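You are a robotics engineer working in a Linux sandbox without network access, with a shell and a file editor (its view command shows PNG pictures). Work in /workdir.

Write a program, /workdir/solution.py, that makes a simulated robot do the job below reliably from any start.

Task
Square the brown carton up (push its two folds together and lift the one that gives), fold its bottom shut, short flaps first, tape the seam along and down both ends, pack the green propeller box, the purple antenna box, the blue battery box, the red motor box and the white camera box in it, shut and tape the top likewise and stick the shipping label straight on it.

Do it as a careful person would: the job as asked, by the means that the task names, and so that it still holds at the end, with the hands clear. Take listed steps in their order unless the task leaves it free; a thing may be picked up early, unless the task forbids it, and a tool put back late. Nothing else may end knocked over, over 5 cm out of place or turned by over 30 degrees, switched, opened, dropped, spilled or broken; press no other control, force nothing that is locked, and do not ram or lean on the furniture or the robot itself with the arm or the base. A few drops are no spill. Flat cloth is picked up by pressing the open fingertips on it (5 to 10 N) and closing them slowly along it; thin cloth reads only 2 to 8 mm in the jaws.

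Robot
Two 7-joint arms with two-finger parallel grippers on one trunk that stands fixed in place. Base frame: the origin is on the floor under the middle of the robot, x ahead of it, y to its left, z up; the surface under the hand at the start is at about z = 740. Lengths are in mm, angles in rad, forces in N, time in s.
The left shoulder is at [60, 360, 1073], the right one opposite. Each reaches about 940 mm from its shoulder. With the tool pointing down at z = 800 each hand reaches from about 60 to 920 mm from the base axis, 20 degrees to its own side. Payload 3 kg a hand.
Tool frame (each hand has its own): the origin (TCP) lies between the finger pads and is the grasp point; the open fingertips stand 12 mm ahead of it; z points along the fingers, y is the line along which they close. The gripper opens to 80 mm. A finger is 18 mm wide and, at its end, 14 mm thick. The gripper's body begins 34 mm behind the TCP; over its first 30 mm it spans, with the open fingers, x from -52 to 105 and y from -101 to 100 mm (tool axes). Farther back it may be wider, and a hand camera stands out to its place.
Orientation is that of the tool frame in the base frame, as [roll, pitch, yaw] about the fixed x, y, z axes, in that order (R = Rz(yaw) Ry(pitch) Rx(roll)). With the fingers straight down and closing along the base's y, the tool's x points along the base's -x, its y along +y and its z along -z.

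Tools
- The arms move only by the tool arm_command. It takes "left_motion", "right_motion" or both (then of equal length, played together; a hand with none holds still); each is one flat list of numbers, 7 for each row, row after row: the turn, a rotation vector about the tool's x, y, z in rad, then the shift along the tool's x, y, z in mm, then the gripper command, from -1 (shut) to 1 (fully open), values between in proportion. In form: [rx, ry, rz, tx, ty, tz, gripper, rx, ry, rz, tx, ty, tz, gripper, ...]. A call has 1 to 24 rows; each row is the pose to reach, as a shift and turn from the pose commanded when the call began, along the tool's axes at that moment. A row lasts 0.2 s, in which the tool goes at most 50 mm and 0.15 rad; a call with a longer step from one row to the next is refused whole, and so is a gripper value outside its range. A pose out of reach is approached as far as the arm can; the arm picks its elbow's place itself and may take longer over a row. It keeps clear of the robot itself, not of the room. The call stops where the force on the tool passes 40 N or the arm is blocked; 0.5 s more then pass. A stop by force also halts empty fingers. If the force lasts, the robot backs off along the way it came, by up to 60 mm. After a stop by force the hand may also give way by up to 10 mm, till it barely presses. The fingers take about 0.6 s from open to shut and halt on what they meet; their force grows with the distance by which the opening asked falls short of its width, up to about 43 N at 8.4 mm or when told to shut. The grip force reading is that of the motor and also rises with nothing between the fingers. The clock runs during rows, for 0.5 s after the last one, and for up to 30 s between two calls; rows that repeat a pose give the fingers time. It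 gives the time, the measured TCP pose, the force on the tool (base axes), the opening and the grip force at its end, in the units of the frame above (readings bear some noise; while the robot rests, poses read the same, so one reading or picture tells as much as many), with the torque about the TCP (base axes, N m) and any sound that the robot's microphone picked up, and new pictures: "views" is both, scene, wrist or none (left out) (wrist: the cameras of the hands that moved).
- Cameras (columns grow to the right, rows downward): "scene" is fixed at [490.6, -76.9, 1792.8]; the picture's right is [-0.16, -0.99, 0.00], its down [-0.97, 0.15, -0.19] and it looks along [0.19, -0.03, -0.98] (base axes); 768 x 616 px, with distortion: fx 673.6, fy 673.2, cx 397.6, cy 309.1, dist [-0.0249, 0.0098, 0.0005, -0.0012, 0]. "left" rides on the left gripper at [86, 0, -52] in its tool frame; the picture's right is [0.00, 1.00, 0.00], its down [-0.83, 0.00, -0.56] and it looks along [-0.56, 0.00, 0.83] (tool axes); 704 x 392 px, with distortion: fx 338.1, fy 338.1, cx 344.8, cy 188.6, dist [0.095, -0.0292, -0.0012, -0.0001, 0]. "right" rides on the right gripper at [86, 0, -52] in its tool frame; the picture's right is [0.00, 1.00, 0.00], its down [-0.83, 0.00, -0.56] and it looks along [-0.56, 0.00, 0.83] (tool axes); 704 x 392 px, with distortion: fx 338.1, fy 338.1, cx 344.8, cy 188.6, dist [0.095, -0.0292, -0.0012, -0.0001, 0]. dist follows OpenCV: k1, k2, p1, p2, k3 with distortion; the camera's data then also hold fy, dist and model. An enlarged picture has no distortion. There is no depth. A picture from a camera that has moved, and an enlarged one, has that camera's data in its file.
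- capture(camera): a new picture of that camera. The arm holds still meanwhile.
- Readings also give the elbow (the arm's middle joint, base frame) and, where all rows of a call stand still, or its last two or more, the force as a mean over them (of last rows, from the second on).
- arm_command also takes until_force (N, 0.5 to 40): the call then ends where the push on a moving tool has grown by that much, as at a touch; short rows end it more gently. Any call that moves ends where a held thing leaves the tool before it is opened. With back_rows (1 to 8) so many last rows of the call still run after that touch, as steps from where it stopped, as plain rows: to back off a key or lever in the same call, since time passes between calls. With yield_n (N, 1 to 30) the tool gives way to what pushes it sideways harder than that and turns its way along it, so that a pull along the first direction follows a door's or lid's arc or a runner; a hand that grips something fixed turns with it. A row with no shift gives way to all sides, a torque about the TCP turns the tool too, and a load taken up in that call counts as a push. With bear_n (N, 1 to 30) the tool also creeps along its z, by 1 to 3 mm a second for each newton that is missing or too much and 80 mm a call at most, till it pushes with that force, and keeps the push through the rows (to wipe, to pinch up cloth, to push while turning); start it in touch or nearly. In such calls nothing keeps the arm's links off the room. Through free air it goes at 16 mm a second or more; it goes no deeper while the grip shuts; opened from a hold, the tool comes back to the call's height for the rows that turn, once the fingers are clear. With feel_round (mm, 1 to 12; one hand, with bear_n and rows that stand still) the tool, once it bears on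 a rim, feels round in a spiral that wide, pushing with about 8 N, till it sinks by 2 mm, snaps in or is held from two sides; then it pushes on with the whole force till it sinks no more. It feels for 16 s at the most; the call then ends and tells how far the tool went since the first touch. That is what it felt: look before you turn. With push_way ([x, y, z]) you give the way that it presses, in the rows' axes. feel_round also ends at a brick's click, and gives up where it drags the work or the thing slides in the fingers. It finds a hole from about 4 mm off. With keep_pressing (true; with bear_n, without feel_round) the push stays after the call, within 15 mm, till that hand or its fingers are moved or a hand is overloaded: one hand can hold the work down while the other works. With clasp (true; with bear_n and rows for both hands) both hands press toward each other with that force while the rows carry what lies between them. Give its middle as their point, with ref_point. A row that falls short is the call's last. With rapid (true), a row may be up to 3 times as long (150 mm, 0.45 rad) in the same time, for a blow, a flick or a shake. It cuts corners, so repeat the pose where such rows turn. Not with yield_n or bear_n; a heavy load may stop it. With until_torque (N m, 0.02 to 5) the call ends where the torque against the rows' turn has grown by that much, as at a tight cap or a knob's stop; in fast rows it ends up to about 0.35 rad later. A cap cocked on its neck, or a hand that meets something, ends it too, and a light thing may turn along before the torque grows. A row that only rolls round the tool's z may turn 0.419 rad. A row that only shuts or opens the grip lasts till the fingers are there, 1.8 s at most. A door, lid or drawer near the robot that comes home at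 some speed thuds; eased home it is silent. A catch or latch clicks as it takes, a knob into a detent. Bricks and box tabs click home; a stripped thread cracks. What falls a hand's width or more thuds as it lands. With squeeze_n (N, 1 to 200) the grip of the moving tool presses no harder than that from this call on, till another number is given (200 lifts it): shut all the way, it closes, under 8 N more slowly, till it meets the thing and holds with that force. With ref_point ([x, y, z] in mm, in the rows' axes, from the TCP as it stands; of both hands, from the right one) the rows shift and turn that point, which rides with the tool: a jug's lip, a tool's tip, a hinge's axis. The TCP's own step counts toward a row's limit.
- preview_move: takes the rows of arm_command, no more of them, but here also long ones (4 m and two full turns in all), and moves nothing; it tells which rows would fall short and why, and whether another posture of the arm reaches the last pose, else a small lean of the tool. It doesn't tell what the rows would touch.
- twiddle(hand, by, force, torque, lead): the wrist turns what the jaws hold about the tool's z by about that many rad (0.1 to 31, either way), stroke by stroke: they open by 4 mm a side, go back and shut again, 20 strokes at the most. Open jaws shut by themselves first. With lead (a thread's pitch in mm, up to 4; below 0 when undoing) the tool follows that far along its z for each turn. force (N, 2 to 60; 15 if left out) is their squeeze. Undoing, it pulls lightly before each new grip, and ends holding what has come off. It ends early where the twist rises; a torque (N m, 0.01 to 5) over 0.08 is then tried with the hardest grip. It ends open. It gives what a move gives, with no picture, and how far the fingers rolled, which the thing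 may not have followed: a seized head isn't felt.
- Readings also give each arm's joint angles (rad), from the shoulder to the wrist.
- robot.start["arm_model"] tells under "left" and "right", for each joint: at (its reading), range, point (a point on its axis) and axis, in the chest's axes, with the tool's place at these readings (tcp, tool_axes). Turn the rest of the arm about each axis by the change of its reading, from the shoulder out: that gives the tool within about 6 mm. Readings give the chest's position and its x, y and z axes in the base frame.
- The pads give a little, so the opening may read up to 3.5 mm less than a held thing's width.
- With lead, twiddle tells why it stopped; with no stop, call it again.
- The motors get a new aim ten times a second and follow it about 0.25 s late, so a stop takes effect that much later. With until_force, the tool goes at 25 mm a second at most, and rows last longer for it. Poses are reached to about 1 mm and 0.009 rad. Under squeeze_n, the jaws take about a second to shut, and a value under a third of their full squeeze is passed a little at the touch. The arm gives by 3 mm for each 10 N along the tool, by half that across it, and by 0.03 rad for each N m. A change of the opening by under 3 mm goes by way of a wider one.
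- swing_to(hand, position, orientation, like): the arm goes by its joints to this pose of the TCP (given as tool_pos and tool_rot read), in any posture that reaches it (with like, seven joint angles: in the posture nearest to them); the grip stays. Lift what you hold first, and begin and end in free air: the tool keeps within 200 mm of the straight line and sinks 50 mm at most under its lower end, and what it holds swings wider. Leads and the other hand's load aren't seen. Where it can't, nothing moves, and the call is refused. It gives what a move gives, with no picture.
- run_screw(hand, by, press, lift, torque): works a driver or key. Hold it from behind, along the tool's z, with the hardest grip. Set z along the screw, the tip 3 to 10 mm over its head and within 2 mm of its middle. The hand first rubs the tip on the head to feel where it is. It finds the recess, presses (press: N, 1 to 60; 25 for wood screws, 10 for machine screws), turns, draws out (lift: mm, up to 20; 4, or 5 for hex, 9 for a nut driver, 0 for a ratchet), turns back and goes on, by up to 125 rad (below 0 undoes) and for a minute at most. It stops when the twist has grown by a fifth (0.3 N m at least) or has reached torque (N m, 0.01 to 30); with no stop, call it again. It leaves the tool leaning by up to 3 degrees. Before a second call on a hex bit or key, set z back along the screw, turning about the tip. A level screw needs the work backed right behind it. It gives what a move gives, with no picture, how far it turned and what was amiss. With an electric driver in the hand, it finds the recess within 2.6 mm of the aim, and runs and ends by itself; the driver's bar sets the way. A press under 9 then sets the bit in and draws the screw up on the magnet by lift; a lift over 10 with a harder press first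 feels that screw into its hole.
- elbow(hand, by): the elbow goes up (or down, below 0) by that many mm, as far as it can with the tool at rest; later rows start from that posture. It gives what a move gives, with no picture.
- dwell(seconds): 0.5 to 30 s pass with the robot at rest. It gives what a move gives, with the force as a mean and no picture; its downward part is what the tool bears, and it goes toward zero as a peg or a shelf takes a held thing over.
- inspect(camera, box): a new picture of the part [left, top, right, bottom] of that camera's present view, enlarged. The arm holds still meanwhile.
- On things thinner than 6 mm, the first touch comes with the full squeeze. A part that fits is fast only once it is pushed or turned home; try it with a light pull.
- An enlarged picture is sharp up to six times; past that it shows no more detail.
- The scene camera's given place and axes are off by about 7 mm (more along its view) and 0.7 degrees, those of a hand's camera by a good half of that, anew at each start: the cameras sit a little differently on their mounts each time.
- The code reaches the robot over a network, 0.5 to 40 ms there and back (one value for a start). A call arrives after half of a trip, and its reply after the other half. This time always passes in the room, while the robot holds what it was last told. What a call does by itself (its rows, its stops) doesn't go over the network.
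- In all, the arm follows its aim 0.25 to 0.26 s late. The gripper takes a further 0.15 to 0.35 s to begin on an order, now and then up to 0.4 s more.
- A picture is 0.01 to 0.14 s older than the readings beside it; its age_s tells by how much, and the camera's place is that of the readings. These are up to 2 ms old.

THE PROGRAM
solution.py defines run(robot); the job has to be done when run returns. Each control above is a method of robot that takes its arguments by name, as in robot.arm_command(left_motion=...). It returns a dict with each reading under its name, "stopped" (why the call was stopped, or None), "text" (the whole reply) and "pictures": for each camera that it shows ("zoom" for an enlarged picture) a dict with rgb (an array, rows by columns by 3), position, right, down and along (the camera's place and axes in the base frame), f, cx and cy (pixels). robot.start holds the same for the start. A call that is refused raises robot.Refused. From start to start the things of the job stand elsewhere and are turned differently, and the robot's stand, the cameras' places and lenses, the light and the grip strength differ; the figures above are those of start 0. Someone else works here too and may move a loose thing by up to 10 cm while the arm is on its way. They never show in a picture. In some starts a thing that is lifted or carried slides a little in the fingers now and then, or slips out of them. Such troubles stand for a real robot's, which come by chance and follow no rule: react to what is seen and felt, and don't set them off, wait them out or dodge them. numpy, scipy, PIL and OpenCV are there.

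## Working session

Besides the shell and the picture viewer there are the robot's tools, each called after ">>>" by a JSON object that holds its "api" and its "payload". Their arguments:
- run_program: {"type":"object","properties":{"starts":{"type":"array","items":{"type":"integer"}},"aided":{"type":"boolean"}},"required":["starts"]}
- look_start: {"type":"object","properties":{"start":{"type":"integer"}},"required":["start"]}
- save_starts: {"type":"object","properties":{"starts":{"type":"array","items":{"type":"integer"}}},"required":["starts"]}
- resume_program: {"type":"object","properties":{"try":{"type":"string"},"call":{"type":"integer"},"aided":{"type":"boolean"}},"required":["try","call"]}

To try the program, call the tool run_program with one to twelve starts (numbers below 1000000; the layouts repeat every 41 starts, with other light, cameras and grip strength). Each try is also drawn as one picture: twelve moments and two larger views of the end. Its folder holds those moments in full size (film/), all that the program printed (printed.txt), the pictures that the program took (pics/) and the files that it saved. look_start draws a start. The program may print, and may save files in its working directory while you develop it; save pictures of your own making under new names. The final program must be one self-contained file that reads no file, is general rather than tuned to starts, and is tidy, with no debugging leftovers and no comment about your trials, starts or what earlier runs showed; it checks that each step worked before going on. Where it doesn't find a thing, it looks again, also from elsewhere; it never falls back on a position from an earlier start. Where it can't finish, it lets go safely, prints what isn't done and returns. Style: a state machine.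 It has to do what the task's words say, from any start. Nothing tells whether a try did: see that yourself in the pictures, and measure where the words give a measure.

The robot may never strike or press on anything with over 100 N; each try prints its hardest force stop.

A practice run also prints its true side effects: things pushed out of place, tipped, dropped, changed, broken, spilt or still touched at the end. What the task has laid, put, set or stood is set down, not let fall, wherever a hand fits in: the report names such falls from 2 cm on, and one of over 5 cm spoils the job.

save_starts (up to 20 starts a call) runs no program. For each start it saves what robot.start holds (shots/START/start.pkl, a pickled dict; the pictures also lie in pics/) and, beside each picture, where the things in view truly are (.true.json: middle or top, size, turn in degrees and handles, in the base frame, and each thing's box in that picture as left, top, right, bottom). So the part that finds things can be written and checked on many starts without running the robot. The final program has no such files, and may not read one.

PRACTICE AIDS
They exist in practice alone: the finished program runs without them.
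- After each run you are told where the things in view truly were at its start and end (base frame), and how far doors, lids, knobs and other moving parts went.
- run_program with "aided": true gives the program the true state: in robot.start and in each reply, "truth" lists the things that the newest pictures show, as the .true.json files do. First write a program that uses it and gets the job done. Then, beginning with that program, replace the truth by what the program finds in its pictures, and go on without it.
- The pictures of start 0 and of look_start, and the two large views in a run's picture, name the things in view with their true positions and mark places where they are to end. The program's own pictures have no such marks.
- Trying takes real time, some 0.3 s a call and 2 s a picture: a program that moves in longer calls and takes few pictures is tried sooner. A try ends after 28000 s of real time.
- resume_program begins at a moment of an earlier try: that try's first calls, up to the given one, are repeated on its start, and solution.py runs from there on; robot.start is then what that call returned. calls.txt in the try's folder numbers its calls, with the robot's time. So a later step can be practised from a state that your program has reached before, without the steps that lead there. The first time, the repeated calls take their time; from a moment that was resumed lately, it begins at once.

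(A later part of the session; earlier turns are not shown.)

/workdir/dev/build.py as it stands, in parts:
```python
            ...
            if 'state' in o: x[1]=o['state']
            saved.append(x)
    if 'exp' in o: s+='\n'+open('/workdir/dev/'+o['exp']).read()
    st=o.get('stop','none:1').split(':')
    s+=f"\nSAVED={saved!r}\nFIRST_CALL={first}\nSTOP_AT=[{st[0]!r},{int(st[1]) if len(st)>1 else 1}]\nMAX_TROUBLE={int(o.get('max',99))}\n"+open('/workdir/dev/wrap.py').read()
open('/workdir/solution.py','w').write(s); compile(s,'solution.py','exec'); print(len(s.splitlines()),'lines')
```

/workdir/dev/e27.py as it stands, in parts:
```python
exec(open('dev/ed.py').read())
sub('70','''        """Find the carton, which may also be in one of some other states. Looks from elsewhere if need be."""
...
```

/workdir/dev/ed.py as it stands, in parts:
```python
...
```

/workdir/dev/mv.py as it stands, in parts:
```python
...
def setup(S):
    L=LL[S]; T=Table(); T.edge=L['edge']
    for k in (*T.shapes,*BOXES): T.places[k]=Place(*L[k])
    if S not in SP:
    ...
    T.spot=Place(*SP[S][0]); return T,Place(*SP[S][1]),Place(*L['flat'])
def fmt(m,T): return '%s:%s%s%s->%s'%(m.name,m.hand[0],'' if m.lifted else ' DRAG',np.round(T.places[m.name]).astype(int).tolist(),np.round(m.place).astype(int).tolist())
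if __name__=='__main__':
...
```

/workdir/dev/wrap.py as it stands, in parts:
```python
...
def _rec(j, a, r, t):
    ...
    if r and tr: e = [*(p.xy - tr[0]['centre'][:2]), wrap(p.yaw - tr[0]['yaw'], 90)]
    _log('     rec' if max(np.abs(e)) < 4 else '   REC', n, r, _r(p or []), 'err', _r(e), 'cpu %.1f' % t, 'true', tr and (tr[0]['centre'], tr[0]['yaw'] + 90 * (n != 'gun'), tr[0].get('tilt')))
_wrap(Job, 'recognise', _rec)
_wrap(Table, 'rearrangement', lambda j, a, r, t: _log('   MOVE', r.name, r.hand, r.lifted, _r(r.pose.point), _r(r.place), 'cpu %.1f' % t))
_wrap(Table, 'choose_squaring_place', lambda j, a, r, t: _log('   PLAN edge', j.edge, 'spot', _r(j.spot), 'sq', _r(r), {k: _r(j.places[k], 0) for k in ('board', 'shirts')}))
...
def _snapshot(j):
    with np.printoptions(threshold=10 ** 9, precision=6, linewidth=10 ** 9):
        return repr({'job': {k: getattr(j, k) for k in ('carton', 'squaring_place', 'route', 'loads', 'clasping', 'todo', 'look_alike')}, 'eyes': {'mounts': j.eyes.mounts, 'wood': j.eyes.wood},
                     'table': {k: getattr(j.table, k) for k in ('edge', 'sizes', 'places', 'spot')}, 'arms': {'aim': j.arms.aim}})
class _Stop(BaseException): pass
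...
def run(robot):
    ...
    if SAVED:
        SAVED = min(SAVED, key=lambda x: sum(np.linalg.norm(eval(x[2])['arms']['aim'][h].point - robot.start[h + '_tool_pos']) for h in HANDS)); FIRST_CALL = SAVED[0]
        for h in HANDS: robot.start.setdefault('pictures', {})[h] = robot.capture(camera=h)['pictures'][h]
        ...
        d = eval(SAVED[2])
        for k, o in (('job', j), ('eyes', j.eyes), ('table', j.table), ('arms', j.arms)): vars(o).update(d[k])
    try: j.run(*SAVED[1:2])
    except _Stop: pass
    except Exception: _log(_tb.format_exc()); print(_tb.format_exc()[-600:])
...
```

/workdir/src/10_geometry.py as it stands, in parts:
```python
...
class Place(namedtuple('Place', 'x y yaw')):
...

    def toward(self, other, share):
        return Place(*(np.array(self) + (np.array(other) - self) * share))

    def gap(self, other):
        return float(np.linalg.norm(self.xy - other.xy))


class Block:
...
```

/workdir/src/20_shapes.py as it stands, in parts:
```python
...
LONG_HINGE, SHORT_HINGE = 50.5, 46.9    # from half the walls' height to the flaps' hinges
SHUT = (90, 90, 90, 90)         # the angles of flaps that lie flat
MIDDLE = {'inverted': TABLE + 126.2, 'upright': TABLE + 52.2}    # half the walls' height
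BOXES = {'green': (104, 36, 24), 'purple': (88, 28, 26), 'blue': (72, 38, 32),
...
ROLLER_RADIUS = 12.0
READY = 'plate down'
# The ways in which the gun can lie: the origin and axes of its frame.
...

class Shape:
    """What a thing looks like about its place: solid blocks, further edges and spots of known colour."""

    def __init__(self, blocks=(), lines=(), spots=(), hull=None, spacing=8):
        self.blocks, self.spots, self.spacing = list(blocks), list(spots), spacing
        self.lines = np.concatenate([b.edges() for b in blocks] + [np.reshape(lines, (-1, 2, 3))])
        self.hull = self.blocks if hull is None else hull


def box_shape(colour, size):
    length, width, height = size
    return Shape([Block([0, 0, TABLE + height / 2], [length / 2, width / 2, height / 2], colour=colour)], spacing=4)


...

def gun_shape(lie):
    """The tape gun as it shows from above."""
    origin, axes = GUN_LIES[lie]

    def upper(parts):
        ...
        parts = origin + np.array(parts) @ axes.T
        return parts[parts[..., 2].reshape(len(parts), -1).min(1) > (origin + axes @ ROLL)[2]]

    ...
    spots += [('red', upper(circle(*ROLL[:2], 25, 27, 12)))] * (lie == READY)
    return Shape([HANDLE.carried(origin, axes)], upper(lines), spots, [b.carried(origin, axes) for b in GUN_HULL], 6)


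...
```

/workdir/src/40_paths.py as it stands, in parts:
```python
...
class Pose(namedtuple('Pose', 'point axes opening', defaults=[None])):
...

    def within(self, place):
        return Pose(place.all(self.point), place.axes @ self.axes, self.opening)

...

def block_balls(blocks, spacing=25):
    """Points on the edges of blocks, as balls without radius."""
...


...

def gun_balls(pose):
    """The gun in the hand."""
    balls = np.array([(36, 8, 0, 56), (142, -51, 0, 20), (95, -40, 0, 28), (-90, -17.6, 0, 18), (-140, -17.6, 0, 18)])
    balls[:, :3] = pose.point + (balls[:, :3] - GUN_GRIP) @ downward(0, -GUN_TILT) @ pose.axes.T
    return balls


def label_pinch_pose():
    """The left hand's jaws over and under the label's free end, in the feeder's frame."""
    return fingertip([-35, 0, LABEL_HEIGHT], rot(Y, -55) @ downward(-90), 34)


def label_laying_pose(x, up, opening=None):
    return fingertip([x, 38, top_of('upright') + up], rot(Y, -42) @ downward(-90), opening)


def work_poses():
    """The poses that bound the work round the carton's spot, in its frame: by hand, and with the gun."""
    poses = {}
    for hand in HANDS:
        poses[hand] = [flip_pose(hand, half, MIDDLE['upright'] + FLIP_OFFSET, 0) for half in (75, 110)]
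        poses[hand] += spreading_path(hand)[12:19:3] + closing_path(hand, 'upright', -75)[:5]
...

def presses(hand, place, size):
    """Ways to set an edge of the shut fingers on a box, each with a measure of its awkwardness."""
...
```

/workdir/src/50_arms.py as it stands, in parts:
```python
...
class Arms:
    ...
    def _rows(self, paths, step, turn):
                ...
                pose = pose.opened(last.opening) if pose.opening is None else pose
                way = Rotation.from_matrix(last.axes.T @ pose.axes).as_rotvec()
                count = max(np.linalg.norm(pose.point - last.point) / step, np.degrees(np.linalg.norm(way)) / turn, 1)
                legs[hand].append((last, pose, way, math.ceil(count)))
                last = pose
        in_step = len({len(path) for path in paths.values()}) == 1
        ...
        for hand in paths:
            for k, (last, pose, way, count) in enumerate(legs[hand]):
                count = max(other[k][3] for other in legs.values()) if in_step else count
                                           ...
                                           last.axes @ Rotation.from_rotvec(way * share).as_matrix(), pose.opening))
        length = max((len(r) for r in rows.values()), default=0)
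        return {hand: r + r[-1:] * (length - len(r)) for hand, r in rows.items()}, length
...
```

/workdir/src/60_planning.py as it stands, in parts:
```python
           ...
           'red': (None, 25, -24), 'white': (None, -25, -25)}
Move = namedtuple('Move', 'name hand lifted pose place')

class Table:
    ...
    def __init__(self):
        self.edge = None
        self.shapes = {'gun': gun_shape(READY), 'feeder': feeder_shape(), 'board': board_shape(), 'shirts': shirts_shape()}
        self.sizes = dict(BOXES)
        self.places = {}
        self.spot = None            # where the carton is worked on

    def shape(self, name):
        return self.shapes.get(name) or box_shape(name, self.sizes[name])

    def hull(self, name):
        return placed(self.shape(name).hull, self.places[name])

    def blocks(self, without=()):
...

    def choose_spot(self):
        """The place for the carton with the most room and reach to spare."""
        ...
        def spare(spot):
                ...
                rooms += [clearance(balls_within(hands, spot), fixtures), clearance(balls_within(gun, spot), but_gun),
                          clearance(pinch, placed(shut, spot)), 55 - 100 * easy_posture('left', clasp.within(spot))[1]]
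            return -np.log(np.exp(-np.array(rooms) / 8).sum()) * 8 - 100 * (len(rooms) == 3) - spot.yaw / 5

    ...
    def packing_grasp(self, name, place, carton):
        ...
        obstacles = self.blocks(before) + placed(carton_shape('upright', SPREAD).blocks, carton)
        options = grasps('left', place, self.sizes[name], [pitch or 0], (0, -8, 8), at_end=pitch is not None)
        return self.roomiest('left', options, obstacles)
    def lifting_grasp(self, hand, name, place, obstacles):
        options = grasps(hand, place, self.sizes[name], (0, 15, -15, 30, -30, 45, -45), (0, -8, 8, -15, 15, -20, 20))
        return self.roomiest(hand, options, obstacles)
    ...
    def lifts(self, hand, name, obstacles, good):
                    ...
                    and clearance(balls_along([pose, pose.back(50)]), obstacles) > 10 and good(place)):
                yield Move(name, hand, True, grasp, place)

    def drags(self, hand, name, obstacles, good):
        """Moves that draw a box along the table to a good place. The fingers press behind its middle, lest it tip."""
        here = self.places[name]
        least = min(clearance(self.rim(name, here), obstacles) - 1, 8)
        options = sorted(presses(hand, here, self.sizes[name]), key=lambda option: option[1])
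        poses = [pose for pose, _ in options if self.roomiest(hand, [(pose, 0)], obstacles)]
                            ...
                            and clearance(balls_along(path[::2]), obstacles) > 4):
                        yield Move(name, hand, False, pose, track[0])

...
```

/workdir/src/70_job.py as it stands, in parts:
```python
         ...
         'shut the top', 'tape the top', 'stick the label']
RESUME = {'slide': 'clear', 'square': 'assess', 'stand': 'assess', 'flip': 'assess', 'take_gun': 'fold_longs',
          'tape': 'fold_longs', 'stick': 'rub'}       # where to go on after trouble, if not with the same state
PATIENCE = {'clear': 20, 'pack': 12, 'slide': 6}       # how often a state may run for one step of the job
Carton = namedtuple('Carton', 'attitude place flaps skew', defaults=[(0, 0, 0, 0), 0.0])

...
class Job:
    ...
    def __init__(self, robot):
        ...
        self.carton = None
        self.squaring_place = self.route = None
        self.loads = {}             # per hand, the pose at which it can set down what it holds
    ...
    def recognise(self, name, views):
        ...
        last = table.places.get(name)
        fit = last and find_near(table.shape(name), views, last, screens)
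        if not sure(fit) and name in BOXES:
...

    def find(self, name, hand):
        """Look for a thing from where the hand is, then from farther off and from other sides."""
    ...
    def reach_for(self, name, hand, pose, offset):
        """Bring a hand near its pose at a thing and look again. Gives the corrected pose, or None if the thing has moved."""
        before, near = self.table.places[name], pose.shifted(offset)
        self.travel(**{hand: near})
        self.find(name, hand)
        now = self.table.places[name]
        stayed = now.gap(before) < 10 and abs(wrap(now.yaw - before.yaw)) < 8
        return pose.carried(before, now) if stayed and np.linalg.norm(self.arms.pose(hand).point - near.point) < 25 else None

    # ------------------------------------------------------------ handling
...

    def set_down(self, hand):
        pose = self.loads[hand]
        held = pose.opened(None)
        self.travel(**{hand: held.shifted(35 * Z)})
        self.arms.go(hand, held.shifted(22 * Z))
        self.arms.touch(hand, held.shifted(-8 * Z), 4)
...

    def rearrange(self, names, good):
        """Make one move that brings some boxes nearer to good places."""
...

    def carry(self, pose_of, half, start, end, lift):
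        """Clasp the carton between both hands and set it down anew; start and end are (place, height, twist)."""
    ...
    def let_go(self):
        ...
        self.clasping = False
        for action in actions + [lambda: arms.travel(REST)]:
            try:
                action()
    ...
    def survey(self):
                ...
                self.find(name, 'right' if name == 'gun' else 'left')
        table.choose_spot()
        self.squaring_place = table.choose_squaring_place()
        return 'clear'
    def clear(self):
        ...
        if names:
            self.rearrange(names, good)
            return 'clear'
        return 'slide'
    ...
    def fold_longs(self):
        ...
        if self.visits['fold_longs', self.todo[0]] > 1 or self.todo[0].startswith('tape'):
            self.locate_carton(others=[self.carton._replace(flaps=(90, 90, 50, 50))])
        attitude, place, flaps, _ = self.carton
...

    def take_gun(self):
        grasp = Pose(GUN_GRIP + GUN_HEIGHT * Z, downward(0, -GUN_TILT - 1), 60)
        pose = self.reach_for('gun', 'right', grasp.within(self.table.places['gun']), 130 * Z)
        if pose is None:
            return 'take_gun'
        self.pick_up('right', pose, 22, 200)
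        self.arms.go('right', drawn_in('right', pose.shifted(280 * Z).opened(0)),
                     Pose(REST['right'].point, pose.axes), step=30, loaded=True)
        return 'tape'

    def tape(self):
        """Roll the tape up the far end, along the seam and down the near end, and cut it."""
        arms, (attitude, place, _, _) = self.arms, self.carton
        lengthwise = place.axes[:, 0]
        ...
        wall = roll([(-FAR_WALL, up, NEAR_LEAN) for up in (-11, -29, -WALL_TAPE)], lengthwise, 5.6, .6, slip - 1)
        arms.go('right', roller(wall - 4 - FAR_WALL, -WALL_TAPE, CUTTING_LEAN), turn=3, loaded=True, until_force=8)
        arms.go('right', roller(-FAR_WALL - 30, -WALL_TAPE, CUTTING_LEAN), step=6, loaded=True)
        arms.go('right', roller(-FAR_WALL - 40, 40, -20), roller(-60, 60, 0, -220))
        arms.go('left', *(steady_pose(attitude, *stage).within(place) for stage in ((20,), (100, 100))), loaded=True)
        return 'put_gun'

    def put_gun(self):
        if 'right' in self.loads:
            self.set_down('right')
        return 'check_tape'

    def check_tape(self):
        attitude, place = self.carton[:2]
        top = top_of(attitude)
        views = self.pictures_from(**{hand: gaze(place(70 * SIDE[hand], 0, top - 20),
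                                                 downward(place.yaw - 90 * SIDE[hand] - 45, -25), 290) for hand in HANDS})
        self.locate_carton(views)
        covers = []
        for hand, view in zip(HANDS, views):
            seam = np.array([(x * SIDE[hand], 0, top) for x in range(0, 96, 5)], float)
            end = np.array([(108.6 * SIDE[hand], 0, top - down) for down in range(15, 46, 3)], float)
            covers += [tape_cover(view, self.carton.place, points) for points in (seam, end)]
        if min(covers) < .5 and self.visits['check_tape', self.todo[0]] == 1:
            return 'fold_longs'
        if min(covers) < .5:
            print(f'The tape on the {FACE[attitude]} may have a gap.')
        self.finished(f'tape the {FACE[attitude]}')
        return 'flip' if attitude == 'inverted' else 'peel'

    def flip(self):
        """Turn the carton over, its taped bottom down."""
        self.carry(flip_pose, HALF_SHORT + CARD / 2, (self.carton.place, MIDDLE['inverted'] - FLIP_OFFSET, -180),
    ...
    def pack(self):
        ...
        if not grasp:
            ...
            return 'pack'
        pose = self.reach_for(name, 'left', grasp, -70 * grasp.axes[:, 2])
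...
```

```bash
cd /workdir && export OMP_NUM_THREADS=1; python - <<'EOF'
exec(open('dev/ed.py').read())
between('20',"READY = 'plate down'","\n\nclass Shape",'''# The ways in which the gun can lie: the height of its origin, its slope and its roll. Then the roll of the hand that
# tips it toward the first of them, and the height at which that hand can let go.
Lie = namedtuple('Lie', 'height slope roll tip release')
READY = Lie(29, 0, 0, 0, 29)
GUN_LIES = [READY, Lie(27, 0, 180, 75, 100), Lie(49, 21, -90, 50, 70), Lie(46, 6.7, 90, -50, 66)]
''')
sub('20','''    """What a thing looks like about its place: solid blocks, further edges and spots of known colour."""

    def __init__(self, blocks=(), lines=(), spots=(), hull=None, spacing=8):
        self.blocks, self.spots, self.spacing = list(blocks), list(spots), spacing
''','''    """What a thing looks like about its place: solid blocks, further edges and spots of known colour.

    The hull is the room that it takes, and the tops are points at which a finger can drag it.
    """

    def __init__(self, blocks=(), lines=(), spots=(), hull=None, spacing=8, tops=()):
        self.blocks, self.spots, self.spacing, self.tops = list(blocks), list(spots), spacing, tops
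''')
sub('20','''    return Shape([Block([0, 0, TABLE + height / 2], [length / 2, width / 2, height / 2], colour=colour)], spacing=4)
''','''    return Shape([Block([0, 0, TABLE + height / 2], [length / 2, width / 2, height / 2], colour=colour)], spacing=4,
                 tops=[(x, 0, TABLE + height) for x in (0, 16 - length / 2, length / 2 - 16)])
''')
sub('20','''def gun_shape(lie):
    """The tape gun as it shows from above."""
    origin, axes = GUN_LIES[lie]
''','''def gun_frame(lie):
    return (TABLE + lie.height) * Z, rot(Y, -lie.slope) @ rot(X, lie.roll)


def gun_shape(lie):
    """The tape gun as it shows from above."""
    origin, axes = gun_frame(lie)
    hub = origin + axes @ ROLL
''')
sub('20',"(origin + axes @ ROLL)[2]]","hub[2]]")
sub('20','''spots, [b.carried(origin, axes) for b in GUN_HULL], 6)''','''spots, [b.carried(origin, axes) for b in GUN_HULL],
                 spacing=6, tops=[hub + (54 if lie.slope else 28) * Z])''')
between('40','def gun_balls(pose):','def label_pinch_pose','''def gun_balls(pose):
    """The gun in the hand."""
    rims = [circle(*centre[:2], face, radius, count) for face in (-27, 27)
            for centre, radius, count in ((ROLL, 54, 12), (ROLLER, ROLLER_RADIUS, 6))]
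    points = np.vstack([*rims, HANDLE.corners()]) - GUN_GRIP
    return np.column_stack([pose.point + points @ downward(0, -GUN_TILT) @ pose.axes.T, np.full(len(points), 3)])


def gun_grasp(lie=READY, opening=60):
    """The right hand at the handle of the lying gun; it keeps farther from a roll that stands on edge."""
    origin, axes = gun_frame(lie)
    return Pose(origin + axes @ (GUN_GRIP - (10 if lie.slope else 0) * X), downward(0, -GUN_TILT - 1 - lie.slope), opening)


def gun_way(grasp, place, x, y):
    """The way just over the table on which the gun is turned nose down, its roller ending at x, y from the carton."""
    poses = [grasp.toward(gun_pose(x, TABLE, 0, y).within(place), share) for share in np.linspace(0, 1, 9)]
    return [pose.shifted((TABLE + 25 - gun_balls(pose)[:, 2].min()) * Z) for pose in poses]


''')
sub('40','''    def within(self, place):
        return Pose(place.all''','''    def toward(self, other, share):
        turn = Rotation.from_matrix(self.axes.T @ other.axes).as_rotvec()
        return Pose(self.point + (other.point - self.point) * share,
                    self.axes @ Rotation.from_rotvec(turn * share).as_matrix(), other.opening)

    def within(self, place):
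        return Pose(place.all''')
sub('40','''def block_balls(''','''def arm_balls(hand, pose):
    return np.vstack([hand_balls(pose), forearm_balls(hand, pose)])


def between_balls(some, others):
    return np.min(np.linalg.norm(some[:, None, :3] - others[:, :3], axis=-1) - some[:, None, 3] - others[:, 3])


def block_balls(''')
between('40','def presses(hand, place, size):',None,'''def presses(hand, place, tops):
    """Ways to set an edge of the shut fingers on a thing, each with a measure of its awkwardness."""
    for top, azimuth, pitch in itertools.product(tops, range(-180, 180, 30), (-20, 20, -32, 32, 45)):
        pose = fingertip(place(*top), downward(azimuth, pitch), 4, -9 * np.sign(pitch))
        if within_reach(hand, pose):
            yield pose, abs(top[0]) / 2 + abs(pitch) / 6 + abs(wrap(azimuth + 90 * SIDE[hand])) / 60
''')
# rows via Pose.toward
sub('50','''                way = Rotation.from_matrix(last.axes.T @ pose.axes).as_rotvec()
                count = max(np.linalg.norm(pose.point - last.point) / step, np.degrees(np.linalg.norm(way)) / turn, 1)
                legs[hand].append((last, pose, way, math.ceil(count)))
''','''                angle = np.degrees(Rotation.from_matrix(last.axes.T @ pose.axes).magnitude())
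                count = max(np.linalg.norm(pose.point - last.point) / step, angle / turn, 1)
                legs[hand].append((last, pose, math.ceil(count)))
''')
between('50','            for k, (last, pose, way, count) in enumerate','        length = max(','''            for k, (last, pose, count) in enumerate(legs[hand]):
                count = max(other[k][2] for other in legs.values()) if in_step else count
                rows[hand] += [last.toward(pose, share) for share in np.arange(1, count + 1) / count]
''')
sub('60',"Move = namedtuple('Move', 'name hand lifted pose place')","""# A thing goes to a place while a hand goes from one pose to another; the way is 'dragged', 'low' or 'high'.
Move = namedtuple('Move', 'name hand way start end place')""")
sub('60',"""        self.shapes = {'gun': gun_shape(READY), 'feeder': feeder_shape(), 'board': board_shape(), 'shirts': shirts_shape()}
        self.sizes = dict(BOXES)
""","""        self.shapes = {'feeder': feeder_shape(), 'board': board_shape(), 'shirts': shirts_shape()}
        self.lies = {'gun': READY, **BOXES}         # for a box, its length, width and height as it lies
""")
sub('60',"""        self.spot = None            # where the carton is worked on

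    def shape(self, name):
        return self.shapes.get(name) or box_shape(name, self.sizes[name])
""","""        self.spot = None            # where the carton is worked on
        self.gun_home = None

    def shape(self, name):
        if name in BOXES:
            return box_shape(name, self.lies[name])
        return gun_shape(self.lies[name]) if name == 'gun' else self.shapes[name]
""")
sub('60',"self.sizes[name], [pitch","self.lies[name], [pitch")
sub('60',"self.sizes[name], (0, 15","self.lies[name], (0, 15")
sub('60',"presses(hand, here, self.sizes[name])","presses(hand, here, self.shape(name).tops)")
sub('60',"Move(name, hand, True, grasp, place)","Move(name, hand, 'high', grasp, pose, place)")
sub('60',"Move(name, hand, False, pose, track[0])","Move(name, hand, 'dragged', pose, path[0], track[0])")
sub('60',"Moves that draw a box along","Moves that draw a thing along")
sub('60',"""55 - 100 * easy_posture('left', clasp.within(spot))[1]]
""","""55 - 100 * easy_posture('left', clasp.within(spot))[1],
                          self.room_at_gun(spot) + 10]
""")
sub('60',"""    def choose_spot(self):""","""    def room_at_gun(self, spot):
        \"\"\"Between the right arm at the gun and the left one that holds the flaps of the carton down.\"\"\"
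        grasp = gun_grasp().within(self.places['gun'])
        return between_balls(np.vstack([arm_balls('right', pose) for pose in (grasp, grasp.back(35))]),
                             arm_balls('left', straddle_pose('upright').within(spot)))

    def choose_spot(self):""")
open('src/60_planning.py','a').write('''
    def choose_gun_way(self, grasp, carton, attitude, blocks):
        """The low way for the gun that keeps farthest from the carton, the fixtures and the left arm."""
        obstacles, left = self.fixtures(['gun']) + blocks, arm_balls('left', straddle_pose(attitude).within(carton))

        def cost(end):
            rooms = [min(clearance(np.vstack([gun_balls(pose), hand_balls(pose.opened(22))]), obstacles),
                         between_balls(arm_balls('right', pose), left), reach_left('right', pose))
                     for pose in gun_way(grasp, carton, *end)]
            return np.square(np.minimum(rooms, 40) - 40).sum() + np.hypot(end[0] + 20, end[1] + 190)

        return gun_way(grasp, carton, *min(itertools.product(range(-140, 101, 40), range(-280, -159, 30)), key=cost))

    def gun_move(self, carton):
        """The next move that brings the gun toward its home and onto its plate."""
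        here, home, lie = self.places['gun'], self.gun_home, self.lies['gun']
        obstacles, grasp = self.blocks(['gun']) + carton, gun_grasp(lie, 48)

        def free(pose):
            return within_reach('right', pose) and self.roomiest('right', [(pose, 0)], obstacles)

        if not free(grasp.within(here)):
            for move in self.drags('right', 'gun', obstacles, lambda p: p.y > home.y - 20 and free(grasp.within(p))):
                return move
            raise Trouble('found no way to get at the gun')
        release = Pose(at_height(GUN_GRIP, TABLE + lie.release), rot(X, lie.tip) @ downward(0, -GUN_TILT - 1), 48)
        shifts = itertools.product(range(-150, 1, 50), range(0, 81, 40), (0, -20, 20, 180)) if lie.tip else [(0, 0, 0)]
        for x, y, turn in sorted(shifts, key=lambda shift: np.linalg.norm(np.subtract(shift, (0, max(lie.tip, 0), 0)))):
            place = Place(home.x + x, home.y + y, here.yaw + wrap(home.yaw + turn - here.yaw))
            if not lie.tip or free(release.within(place)) and clearance(self.rim('gun', place), obstacles) > 35:
                sweep = np.vstack([self.rim('gun', here.toward(place, share)) for share in np.linspace(.1, .9, 9)])
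                low = abs(place.yaw - here.yaw) < 70 and clearance(sweep, obstacles) > 20
                return Move('gun', 'right', 'low' if low else 'high', grasp.within(here), release.within(place), place)
        raise Trouble('found no room to turn the gun over')
''')
between('70',"RESUME = {","Carton = namedtuple","""# Where to go on after trouble, if not with the same state, and how often a state may run for one step of the job.
RESUME = {'slide': 'clear', 'square': 'assess', 'stand': 'assess', 'flip': 'assess', 'take_gun': 'fetch_gun',
          'tape': 'fetch_gun', 'put_gun': 'fetch_gun', 'stick': 'rub'}
PATIENCE = {'clear': 20, 'pack': 12, 'fetch_gun': 14, 'take_gun': 8, 'slide': 6, 'fold_longs': 6}
""")
sub('70',"self.squaring_place = self.route = None","self.squaring_place = self.route = self.gun_way = None")
between('70',"        fit = last and find_near(table.shape(name)","    def find(self",'''        fits = {table.lies.get(name): last and find_near(table.shape(name), views, last, screens)}
        if name == 'gun' and (table.lies[name] != READY or not sure(fits[READY])):
            fits = {lie: find_gun(views, lie, screens) for lie in GUN_LIES}
        elif name == 'feeder' and not sure(fits[None]):
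            fits = {None: find_feeder(views)}
        elif name in BOXES and not sure(fits[table.lies[name]]):
            length, width, height = BOXES[name]
            for size in ((length, width, height), (length, height, width)):
                if not any(map(sure, fits.values())):
                    fits[size] = find_box(views, name, size, screens)
        lies = [lie for lie in fits if sure(fits[lie])]
        if lies:
            table.lies[name] = max(lies, key=lambda lie: fits[lie].edges)
            table.places[name] = fits[table.lies[name]].place
        return bool(lies)

''')
sub('70',"""        before, near = self.table.places[name], pose.shifted(offset)
""","""        before, lie, near = self.table.places[name], self.table.lies.get(name), pose.shifted(offset)
""")
sub('70',"""        stayed = now.gap(before) < 10 and abs(wrap(now.yaw - before.yaw)) < 8
        return pose.carried(before, now) if stayed and np.linalg.norm(self.arms.pose(hand).point - near.point) < 25 else None
""","""        stayed = now.gap(before) < 10 and abs(wrap(now.yaw - before.yaw)) < 8 and self.table.lies[name] == lie
        there = np.linalg.norm(self.arms.pose(hand).point - near.point) < 25
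        return pose.carried(before, now) if stayed and there else None
""")
sub('70',"""    def set_down(self, hand):
        pose = self.loads[hand]
        held = pose.opened(None)
        self.travel(**{hand: held.shifted(35 * Z)})
""","""    def set_down(self, hand, from_afar=True):
        pose = self.loads[hand]
        held = pose.opened(None)
        if from_afar:
            self.travel(**{hand: held.shifted(35 * Z)})
""")
between('70',"    def rearrange(self, names, good):","    def carry(",'''    def make(self, move):
        """Lift or drag a thing to another place, and look where it has come to lie."""
        name, hand = move.name, move.hand
        self.rest('right' if hand == 'left' else 'left')
        start = self.reach_for(name, hand, move.start, -(130 if name == 'gun' else 70) * move.start.axes[:, 2])
        if start is None:
            return
        if move.way == 'dragged':
            self.press_and_slide(hand, [start, move.end], 10 if name == 'gun' else 4, 5)
        else:
            self.pick_up(hand, start, start.opening - 24, 200 if name == 'gun' else 25)
            self.arms.go(hand, start.shifted(50 * Z).opened(None), step=20, loaded=True)
            self.loads[hand] = move.end
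            if move.way == 'low':
                self.arms.go(hand, move.end.shifted(40 * Z).opened(None), step=30)
            self.set_down(hand, from_afar=move.way == 'high')
        self.table.places[name] = move.place
        self.arms.go(hand, drawn_in(hand, move.end.back(90).opened(80)))
        self.find(name, hand)

''')
sub('70',"""            self.rearrange(names, good)
""","""            self.make(table.rearrangement(names, good, self.carton_blocks()))
""")
sub('70',"""            self.rearrange([name], lambda box, place: table.packing_grasp(box, place, self.carton.place))
""","""            self.make(table.rearrangement([name], functools.partial(table.packing_grasp, carton=self.carton.place),
                                          self.carton_blocks()))
""")
sub('70',"""        for action in actions + [lambda: arms.travel(REST)]:
""","""        for action in actions + [functools.partial(arms.travel, {hand: REST[hand]}) for hand in ('right', 'left', 'right')]:
""")
sub('70',"""        table.choose_spot()
""","""        table.gun_home = table.places['gun']
        table.choose_spot()
""")
between('70',"    def take_gun(self):","    def tape(self):",'''    def take_gun(self):
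        table, (attitude, place, _, _) = self.table, self.carton
        if table.lies['gun'] != READY or table.room_at_gun(place) < -25:
            raise Trouble('the gun cannot be taken as it lies')
        grasp = self.reach_for('gun', 'right', gun_grasp().within(table.places['gun']), np.array([0, -60, 120]))
        if grasp is None:
            return 'take_gun'
        self.gun_way = table.choose_gun_way(grasp, place, attitude, self.carton_blocks())
        self.pick_up('right', grasp, 22, 200)
        self.arms.go('right', *self.gun_way, step=30, loaded=True)
        return 'tape'

''')
sub('70',"""        arms.go('right', roller(wall - 4 - FAR_WALL, -WALL_TAPE, CUTTING_LEAN), turn=3, loaded=True, until_force=8)
""","""        for depth in (-4, 6):
            arms.go('right', roller(wall + depth - FAR_WALL, -WALL_TAPE, CUTTING_LEAN), turn=3, loaded=True, until_force=8)
            if 'snap' in arms.reply['text']:
                break
""")
between('70',"        arms.go('right', roller(-FAR_WALL - 40, 40, -20)","    def check_tape",'''        return 'put_gun'

    def put_gun(self):
        attitude, place = self.carton[:2]
        aside = gun_pose(-FAR_WALL - 25, top_of(attitude) - WALL_TAPE, -20, -135).within(place)
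        self.arms.go('right', aside, *self.gun_way[::-1], step=30)
        self.set_down('right', from_afar=False)
        self.arms.go('left', *(steady_pose(attitude, *stage).within(place) for stage in ((20,), (100, 100))), loaded=True)
        return 'check_tape'

    def fetch_gun(self):
        """After trouble with the gun, see where it lies and bring it home."""
        table, step = self.table, self.todo[0]
        onward = 'check_tape' if self.visits['put_gun', step] else 'fold_longs'
        if self.visits['fetch_gun', step] == PATIENCE['fetch_gun']:
            print('The gun is not back in its place.')
            return onward
        self.locate_carton(others=[self.carton._replace(flaps=AJAR)])
        self.rest('left')
        self.find('gun', 'right')
        here, home = table.places['gun'], table.gun_home
        if table.lies['gun'] == READY and here.gap(home) < 30 and abs(wrap(here.yaw - home.yaw)) < 15:
            return onward
        self.make(table.gun_move(self.carton_blocks()))
        return 'fetch_gun'

''')
sub('70',"self.carton._replace(flaps=(90, 90, 50, 50))","self.carton._replace(flaps=AJAR)")
sub('20',"SHUT = (90, 90, 90, 90)         # the angles of flaps that lie flat\n","SHUT, AJAR = (90, 90, 90, 90), (90, 90, 50, 50)     # the angles of flaps that lie flat, and that have sprung back\n")
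sub('70',"self.visits['check_tape', self.todo[0]] == 1","self.visits['put_gun', self.todo[0]] < 2")
s=open('dev/wrap.py').read()
s=s.replace("r.name, r.hand, r.lifted, _r(r.pose.point), _r(r.place), 'cpu %.1f' % t))","r.name, r.hand, r.way, _r(r.start.point), _r(r.place), 'cpu %.1f' % t))\n_wrap(Table, 'gun_move', lambda j, a, r, t: _log('   MOVE', r.name, j.lies['gun'], r.way, _r(r.start.point), _r(r.place), 'cpu %.1f' % t))")
s=s.replace("('edge', 'sizes', 'places', 'spot')","('edge', 'lies', 'places', 'spot', 'gun_home')").replace("'todo', 'look_alike')","'todo', 'look_alike', 'gun_way')")
s=s.replace("vars(o).update(d[k])\n","vars(o).update(d[k])\n        j.table.lies.update(d['table'].get('sizes', {})); j.table.gun_home = j.table.gun_home or j.table.places['gun']\n")
s=s.replace("n, r, _r(p or []), 'err'","n, r, _r(p or []), *([j.table.lies[n].roll] if n == 'gun' else []), 'err'")
open('dev/wrap.py','w').write(s)
s=open('dev/mv.py').read()
s=s.replace("'' if m.lifted else ' DRAG'","'' if m.way!='dragged' else ' DRAG'").replace("(*T.shapes,*BOXES)","('gun',*T.shapes,*BOXES)")
open('dev/mv.py','w').write(s)
EOF
cp dev/spots.pkl /tmp/spots_old.pkl; rm dev/spots.pkl; cat > /tmp/t.py <<'EOF'
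import sys; sys.path.insert(0,'/workdir/dev')
from mv import *
old=pickle.load(open('/tmp/spots_old.pkl','rb'))
for S in range(41):
    t=time.time(); T,sq,flat=setup(S); t=time.time()-t; g=gun_grasp().within(T.places['gun']); out=[]
    for att in MIDDLE:
        bl=placed(carton_shape(att,SHUT).blocks,T.spot); t1=time.time(); w=T.choose_gun_way(g,T.spot,att,bl); t1=time.time()-t1
        obs=T.fixtures(['gun'])+bl; left=arm_balls('left',straddle_pose(att).within(T.spot))
        out.append([min(clearance(np.vstack([gun_balls(p),hand_balls(p.opened(22))]),obs) for p in w),min(between_balls(arm_balls('right',p),left) for p in w),min(reach_left('right',p) for p in w),100*max(easy_posture('right',p)[1] for p in w),*T.spot.local(w[-1].point)[:2]])
    print(S,np.round(T.spot).astype(int),'' if tuple(T.spot)==old[S][0] else 'was %s'%(old[S][0],),'room %.0f'%T.room_at_gun(T.spot),np.round(out).astype(int).tolist(),'%.1f %.1f'%(t,t1),flush=True)
EOF
python /tmp/t.py
```

```text
0 [ 538 -110   30]  room 157 [[81, 86, 90, 5, 13, -190], [81, 95, 90, 5, 13, -190]] 3.9 1.5
1 [ 538 -185   26]  room 117 [[81, 86, 93, 5, 13, -190], [81, 95, 93, 5, 13, -190]] 4.0 1.1
2 [ 550 -140   26]  room 140 [[80, 86, 94, 5, 13, -190], [80, 95, 94, 5, 13, -190]] 4.3 1.0
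3 [ 526 -200   23]  room 18 [[88, 18, 129, 9, -107, -280], [88, 22, 107, 9, -67, -280]] 4.0 0.9
4 [ 550 -155   26]  room 26 [[78, 31, 88, 5, -67, -280], [78, 25, 88, 5, -67, -280]] 4.1 1.0
5 [550 -65  30]  room 115 [[61, 86, 88, 6, 13, -190], [61, 95, 88, 6, 13, -190]] 3.9 0.9
6 [ 538 -185   26]  room 197 [[81, 86, 87, 3, 13, -190], [81, 95, 87, 3, 13, -190]] 4.0 0.8
7 [ 550 -155   26]  room 190 [[43, 86, 53, 5, 13, -190], [43, 95, 53, 5, 13, -190]] 3.5 1.0
8 [ 526 -200   23]  room 225 [[56, 86, 73, 6, 13, -190], [56, 95, 73, 6, 13, -190]] 4.1 1.1
9 [ 550 -155   26]  room 146 [[81, 86, 91, 4, 13, -190], [81, 95, 91, 4, 13, -190]] 4.3 1.0
10 [ 538 -110   30]  room 150 [[81, 86, 90, 4, 13, -190], [81, 95, 90, 4, 13, -190]] 3.9 1.0
11 [ 526 -170   26]  room 149 [[81, 86, 104, 4, 13, -190], [81, 95, 104, 4, 13, -190]] 4.0 1.0
12 [ 550 -155   26]  room 161 [[81, 86, 82, 4, 13, -190], [81, 95, 82, 4, 13, -190]] 4.0 1.0
13 [ 550 -140   26]  room 50 [[81, 50, 92, 4, 13, -190], [81, 55, 92, 4, 13, -190]] 3.7 1.0
14 [ 550 -155   26]  room 166 [[53, 86, 68, 6, 13, -190], [53, 95, 68, 6, 13, -190]] 4.0 1.0
15 [ 550 -170   26]  room 110 [[62, 86, 85, 5, 13, -190], [62, 95, 85, 5, 13, -190]] 3.8 1.3
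16 [ 538 -110   30]  room 161 [[55, 86, 94, 6, 13, -190], [55, 95, 94, 6, 13, -190]] 4.7 1.0
17 [ 538 -170   26]  room 86 [[41, 80, 83, 5, 13, -190], [41, 90, 83, 5, 13, -190]] 4.0 1.0
18 [ 526 -125   30]  room 130 [[38, 86, 104, 4, 13, -190], [38, 95, 104, 4, 13, -190]] 3.0 0.6
19 [ 550 -170   26]  room 74 [[75, 70, 94, 5, 13, -190], [75, 73, 94, 5, 13, -190]] 3.1 0.9
20 [ 550 -170   26]  room 84 [[81, 81, 76, 3, 13, -190], [81, 88, 76, 3, 13, -190]] 3.6 0.9
21 [ 550 -185   26]  room 66 [[53, 59, 88, 2, 13, -190], [53, 58, 88, 2, 13, -190]] 3.8 1.0
22 [538 -95  30]  room 118 [[81, 86, 95, 5, 13, -190], [81, 95, 95, 5, 13, -190]] 4.1 1.0
23 [ 562 -125   26]  room 139 [[81, 86, 94, 5, 13, -190], [81, 95, 94, 5, 13, -190]] 3.8 1.0
24 [ 538 -185   26]  room 36 [[81, 34, 99, 5, 13, -190], [81, 42, 99, 5, 13, -190]] 3.9 1.0
25 [550 -80  30]  room 17 [[75, 22, 113, 6, -107, -280], [77, 4, 113, 6, -107, -280]] 3.6 0.7
26 [ 526 -170   26]  room 129 [[62, 86, 102, 5, 13, -190], [62, 95, 102, 5, 13, -190]] 3.6 1.2
27 [538 -95  30]  room 93 [[81, 84, 100, 4, 13, -190], [81, 84, 100, 4, 13, -190]] 2.9 1.0
28 [538 -95  30]  room 147 [[81, 86, 85, 5, 13, -190], [81, 95, 85, 5, 13, -190]] 2.7 0.7
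29 [ 550 -170   26]  room 128 [[57, 86, 54, 5, 13, -190], [57, 95, 54, 5, 13, -190]] 2.4 0.7
30 [ 526 -200   23]  room 106 [[81, 86, 99, 6, 13, -190], [81, 95, 99, 6, 13, -190]] 3.0 0.7
31 [ 526 -110   30]  room 118 [[81, 86, 103, 6, 13, -190], [81, 95, 103, 6, 13, -190]] 2.5 0.7
32 [ 550 -155   26]  room 179 [[81, 86, 63, 5, 13, -190], [81, 95, 63, 5, 13, -190]] 2.5 0.6
33 [ 526 -200   23]  room 109 [[43, 86, 100, 6, 13, -190], [43, 95, 100, 6, 13, -190]] 2.6 0.6
34 [ 526 -185   26]  room 174 [[81, 86, 83, 5, 13, -190], [81, 95, 83, 5, 13, -190]] 3.2 0.5
35 [ 514 -155   26]  room -4 [[70, -2, 142, 6, -107, -280], [72, -12, 142, 6, -107, -280]] 2.4 0.6
36 [ 526 -230   26]  room 152 [[81, 86, 89, 5, 13, -190], [81, 95, 89, 5, 13, -190]] 2.4 0.6
37 [ 550 -185   26]  room 30 [[61, 30, 50, 4, -27, -280], [61, 32, 50, 4, -27, -280]] 2.4 0.6
38 [ 526 -170   26]  room 21 [[70, 19, 75, 5, 13, -250], [70, 27, 97, 5, 13, -220]] 2.9 0.6
39 [ 550 -155   26]  room 88 [[81, 79, 99, 5, 13, -190], [81, 78, 99, 5, 13, -190]] 2.4 0.5
40 [550 -65  30] was (562, -110, 26) room 26 [[85, 25, 64, 6, -27, -280], [85, 27, 74, 3, 13, -220]] 3.5 0.7
```

```bash
cd /workdir && export OMP_NUM_THREADS=1; python - <<'EOF'
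s=open('dev/build.py').read()
s=s.replace("            saved.append(x)\n","            x.append(float(re.findall(r'STATE \\w+ call %d t (\\d+)'%first,open(f'/workdir/{d}/log.txt').read())[0]))\n            saved.append(x)\n")
open('dev/build.py','w').write(s)
s=open('dev/wrap.py').read()
s=s.replace("key=lambda x: sum(np.linalg.norm(eval(x[2])['arms']['aim'][h].point - robot.start[h + '_tool_pos']) for h in HANDS))","key=lambda x: abs(x[3] - robot.start['time']))")
open('dev/wrap.py','w').write(s)
EOF
grep -n "fetch_gun\|def make\|gun_way" src/*.py | head -20; python dev/build.py resume=071_start35:173,069_start2:171,054_start17:134,071_start33:298 state=fetch_gun stop=flip:1 max=4 && python dev/mock.py 0 2>&1 | tail -5; grep -o '"job.\{0,900\}' runs/054_start17/states.jsonl | tail -1 | cut -c1-600;  tail -c 1500 runs/054_start17/states.jsonl | head -c 700
```

```text
src/30_vision.py:439:    def make(skew, *angles):
src/40_paths.py:291:def gun_way(grasp, place, x, y):
src/60_planning.py:205:    def choose_gun_way(self, grasp, carton, attitude, blocks):
src/60_planning.py:212:                     for pose in gun_way(grasp, carton, *end)]
src/60_planning.py:215:        return gun_way(grasp, carton, *min(itertools.product(range(-140, 101, 40), range(-280, -159, 30)), key=cost))
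src/70_job.py:10:RESUME = {'slide': 'clear', 'square': 'assess', 'stand': 'assess', 'flip': 'assess', 'take_gun': 'fetch_gun',
src/70_job.py:11:          'tape': 'fetch_gun', 'put_gun': 'fetch_gun', 'stick': 'rub'}
src/70_job.py:12:PATIENCE = {'clear': 20, 'pack': 12, 'fetch_gun': 14, 'take_gun': 8, 'slide': 6, 'fold_longs': 6}
src/70_job.py:27:        self.squaring_place = self.route = self.gun_way = None
src/70_job.py:182:    def make(self, move):
src/70_job.py:457:        self.gun_way = table.choose_gun_way(grasp, place, attitude, self.carton_blocks())
src/70_job.py:459:        self.arms.go('right', *self.gun_way, step=30, loaded=True)
src/70_job.py:523:        self.arms.go('right', aside, *self.gun_way[::-1], step=30)
src/70_job.py:528:    def fetch_gun(self):
src/70_job.py:532:        if self.visits['fetch_gun', step] == PATIENCE['fetch_gun']:
src/70_job.py:542:        return 'fetch_gun'
2381 lines
    ~~~~~~~~~~~~~~~~^^^^^^
  File "/workdir/src/60_planning.py", line 52, in room_at_gun
    grasp = gun_grasp().within(self.places['gun'])
                               ~~~~~~~~~~~^^^^^^^
KeyError: 'gun'
lace(x=np.float64(824.05), y=np.float64(-170.02), yaw=np.float64(-3.098221336308141)), 'shirts': Place(x=np.float64(685.7125), y=np.float64(413.525), yaw=np.float64(-0.7925133436748067)), 'gun': Place(x=np.float64(802.5443480461671), y=np.float64(-512.891500005063), yaw=np.float64(8.526679955377883)), 'feeder': Place(x=np.float64(843.1738045410497), y=np.float64(128.60740458397993), yaw=np.float64(-2.1639307019671348)), 'green': Place(x=np.float64(411.49), y=np.float64(88.61), yaw=np.float64(90.00000000000001)), 'purple': Place(x=np.float64(588.5992592016975), y=np.float64(207.54909471839352), yaw=np.float64(88.77595380131143)), 'blue': Place(x=np.float64(766.5242012572292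), y=np.float64(92.
```

```bash
cd /workdir && export OMP_NUM_THREADS=1; sed -i "s/(\*T.shapes, *\*BOXES)/('gun',*T.shapes,*BOXES)/; s/(\*self.shapes, *\*BOXES)/('gun',*self.shapes,*BOXES)/" dev/*.py; cat dev/mock.py; python dev/mock.py 0 2>&1 | tail -5; python - <<'EOF'
import json
for r,c in (('054_start17',134),('069_start2',171)):
    x=[x for x in map(json.loads,open(f'/workdir/runs/{r}/states.jsonl')) if x[0]==c][0]
    import re
    print(re.sub(r'np.float64\(([-\d.]{1,6})[\d]*\)',r'\1',x[2])[:900])
EOF
```

```text
"""dry run with ideal arms and stubbed vision, to catch python errors"""
import sys; sys.path.insert(0,'/workdir/dev')
from lib import *
import traceback
S=int(sys.argv[1]) if len(sys.argv)>1 else 21
start=pickle.load(open('/workdir/shots/3/start.pkl','rb'))
class R:
    class Refused(Exception): pass
    def __init__(s): s.start=start; s.r=dict(start); s.n=0; s.rows=0
    def arm_command(s,**k):
        r=dict(s.r); r['stopped']=None; r['text']=''; s.n+=1
        for h in HANDS:
            if h+'_motion' in k:
                m=np.array(k[h+'_motion']).reshape(-1,7); assert len(m)<=24; s.rows+=len(m)*(h=='left' or 'left_motion' not in k)
                A=Rotation.from_euler('xyz',r[h+'_tool_rot']).as_matrix()
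                mm=np.vstack([np.zeros(7),m]); assert np.linalg.norm(np.diff(mm[:,3:6],axis=0),axis=1).max()<=50
                q=Rotation.from_rotvec(mm[:,:3]); assert (q[:-1].inv()*q[1:]).magnitude().max()<=.15
                ps=[Pose(np.array(r[h+'_tool_pos'])+A@x[3:6],A@Rotation.from_rotvec(x[:3]).as_matrix()) for x in m]
                worst=min(reach_left(h,p) for p in ps); st=max(easy_posture(h,p)[1] for p in ps[::3])
                if worst<3 or st>.9:
                    f=sys._getframe(1); nm=[]
                    while f: nm.append('%s:%d'%(f.f_code.co_name,f.f_lineno)); f=f.f_back
                    print('\n  REACH',h,'%.0f strain %.2f'%(worst,st),'>'.join(x for x in nm[::-1] if not x.startswith(('<','move:','go:'))))
                r[h+'_tool_pos']=list(np.array(r[h+'_tool_pos'])+A@m[-1,3:6]); A=A@Rotation.from_rotvec(m[-1,:3]).as_matrix()
                r[h+'_tool_rot']=list(Rotation.from_matrix(A).as_euler('xyz')); r[h+'_opening']=(m[-1,6]+1)*40
                r[h+'_joint angles']=easy_posture(h,Pose(np.array(r[h+'_tool_pos']),A))[0]
        r['left_contact_force']=[0,6,6]
        f=sys._getframe(1); names=[]
        while f: names.append(f.f_code.co_name); f=f.f_back
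        r['right_contact_force']=[0,0,0]
        if 'roll' in names:
            f=sys._getframe(1)
            while f.f_code.co_name!='roll': f=f.f_back
            r['right_contact_force']=list(-f.f_locals['way']*f.f_locals['force'])
        for h in HANDS: r[h+'_elbow']=list(SHOULDERS[h]+300*Z)
        if 'touch' in names: r['stopped']='as was asked'
        if 'grip' in names and 'pick_up' in names:
            f=sys._getframe(1)
            while f.f_code.co_name!='pick_up': f=f.f_back
            r[f.f_locals['hand']+'_opening']=f.f_locals['width']
        s.r=r; return r
    def swing_to(s,**k): print('swing'); raise SystemExit
    def capture(s,camera):
        p=dict(start['pictures'][camera]); A=Rotation.from_euler('xyz',s.r[camera+'_tool_rot']).as_matrix()
        p['position']=np.array(s.r[camera+'_tool_pos'])+A@CAMERA; p['right'],p['down'],p['along']=(A@CT).T
        return {'pictures':{camera:p}}
exec(open('/workdir/dev/mockset.py').read())
    pose = self.reach_for('feeder', 'left', pose, 50 * Z - 50 * pose.axes[:, 2])
  File "/workdir/src/70_job.py", line 143, in reach_for
    stayed = now.gap(before) < 10 and abs(wrap(now.yaw - before.yaw)) < 8 and self.table.lies[name] == lie
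                                                                              ~~~~~~~~~~~~~~~^^^^^^
KeyError: 'feeder'
{'job': {'carton': Carton(attitude='inverted', place=Place(x=501.59, y=-188.3, yaw=25.331), flaps=(90, 90, 90, 90), skew=4.7816), 'squaring_place': Place(x=480, y=-230, yaw=0), 'route': [Place(x=485.79, y=-226.0, yaw=-0.401), Place(x=480, y=-230, yaw=0)], 'loads': {}, 'clasping': False, 'todo': ['tape the bottom', 'pack the green box', 'pack the purple box', 'pack the blue box', 'pack the red box', 'pack the white box', 'shut the top', 'tape the top', 'stick the label'], 'look_alike': {}}, 'eyes': {'mounts': {'left': (array([[ 0.999941,  0.004312, -0.009961],
       [-0.004363,  0.999978, -0.005077],
       [ 0.009939,  0.00512 ,  0.999937]]), array([ 1.496085, -1.940963, -0.569009])), 'right': (array([[ 0.999927,  0.009896,  0.006908],
       [-0.010008,  0.999814,  0.016476],
       [-0.006743, -0.016544,  0.99984 ]]), array([-5.030118,  3.488913,  1.604793]))}, 'wood': {'left': array(
{'job': {'carton': Carton(attitude='inverted', place=Place(x=513.05, y=-136.4, yaw=30.222), flaps=(90, 90, 90, 90), skew=4.2108), 'squaring_place': Place(x=480, y=-185, yaw=0), 'route': [Place(x=478.62, y=-183.3, yaw=0.1655), Place(x=480, y=-185, yaw=0)], 'loads': {}, 'clasping': False, 'todo': ['tape the bottom', 'pack the green box', 'pack the purple box', 'pack the blue box', 'pack the red box', 'pack the white box', 'shut the top', 'tape the top', 'stick the label'], 'look_alike': {}}, 'eyes': {'mounts': {'left': (array([[ 0.999973, -0.001777, -0.007104],
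       [ 0.001818,  0.999981,  0.005831],
       [ 0.007093, -0.005843,  0.999958]]), array([ 2.798081, -2.973949, -0.969303])), 'right': (array([[ 0.999961, -0.00576 , -0.006753],
       [ 0.005822,  0.99994 ,  0.009266],
       [ 0.0067  , -0.009305,  0.999934]]), array([ 1.193788,  1.95226 , -5.711436]))}, 'wood': {'left': array(
```

```bash
cd /workdir && export OMP_NUM_THREADS=1; python - <<'EOF'
exec(open('dev/ed.py').read())
sub('70',"self.table.lies[name] == lie","self.table.lies.get(name) == lie")
EOF
python dev/mock.py 0 2>&1 | tail -3; python dev/build.py resume=071_start35:173,069_start2:171,054_start17:134,071_start33:298 state=fetch_gun stop=flip:1 max=4
```

```text
clear 14 calls 20s; clear 14 calls 21s; clear 14 calls 22s; clear 0 calls 0s; slide 11 calls 24s; slide 2 calls 2s; square 11 calls 29s; assess 2 calls 3s; stand 8 calls 17s; assess 2 calls 3s; fold_shorts 7 calls 20s; turn 9 calls 16s; turn 0 calls 0s; fold_longs 15 calls 29s; take_gun 7 calls 14s; tape 26 calls 52s; put_gun 7 calls 13s; check_tape 3 calls 9s; flip 10 calls 20s; assess 2 calls 2s; spread 9 calls 19s; pack 17 calls 38s; pack 17 calls 34s; pack 17 calls 32s; pack 16 calls 30s; pack 16 calls 30s; pack 3 calls 7s; fold_shorts 8 calls 18s; fold_longs 26 calls 53s; take_gun 7 calls 14s; tape 26 calls 52s; put_gun 7 calls 13s; check_tape 3 calls 8s; peel 10 calls 18s; stick 10 calls 23s; rub 16 calls 29s; [] 380 747.4
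2381 lines
```

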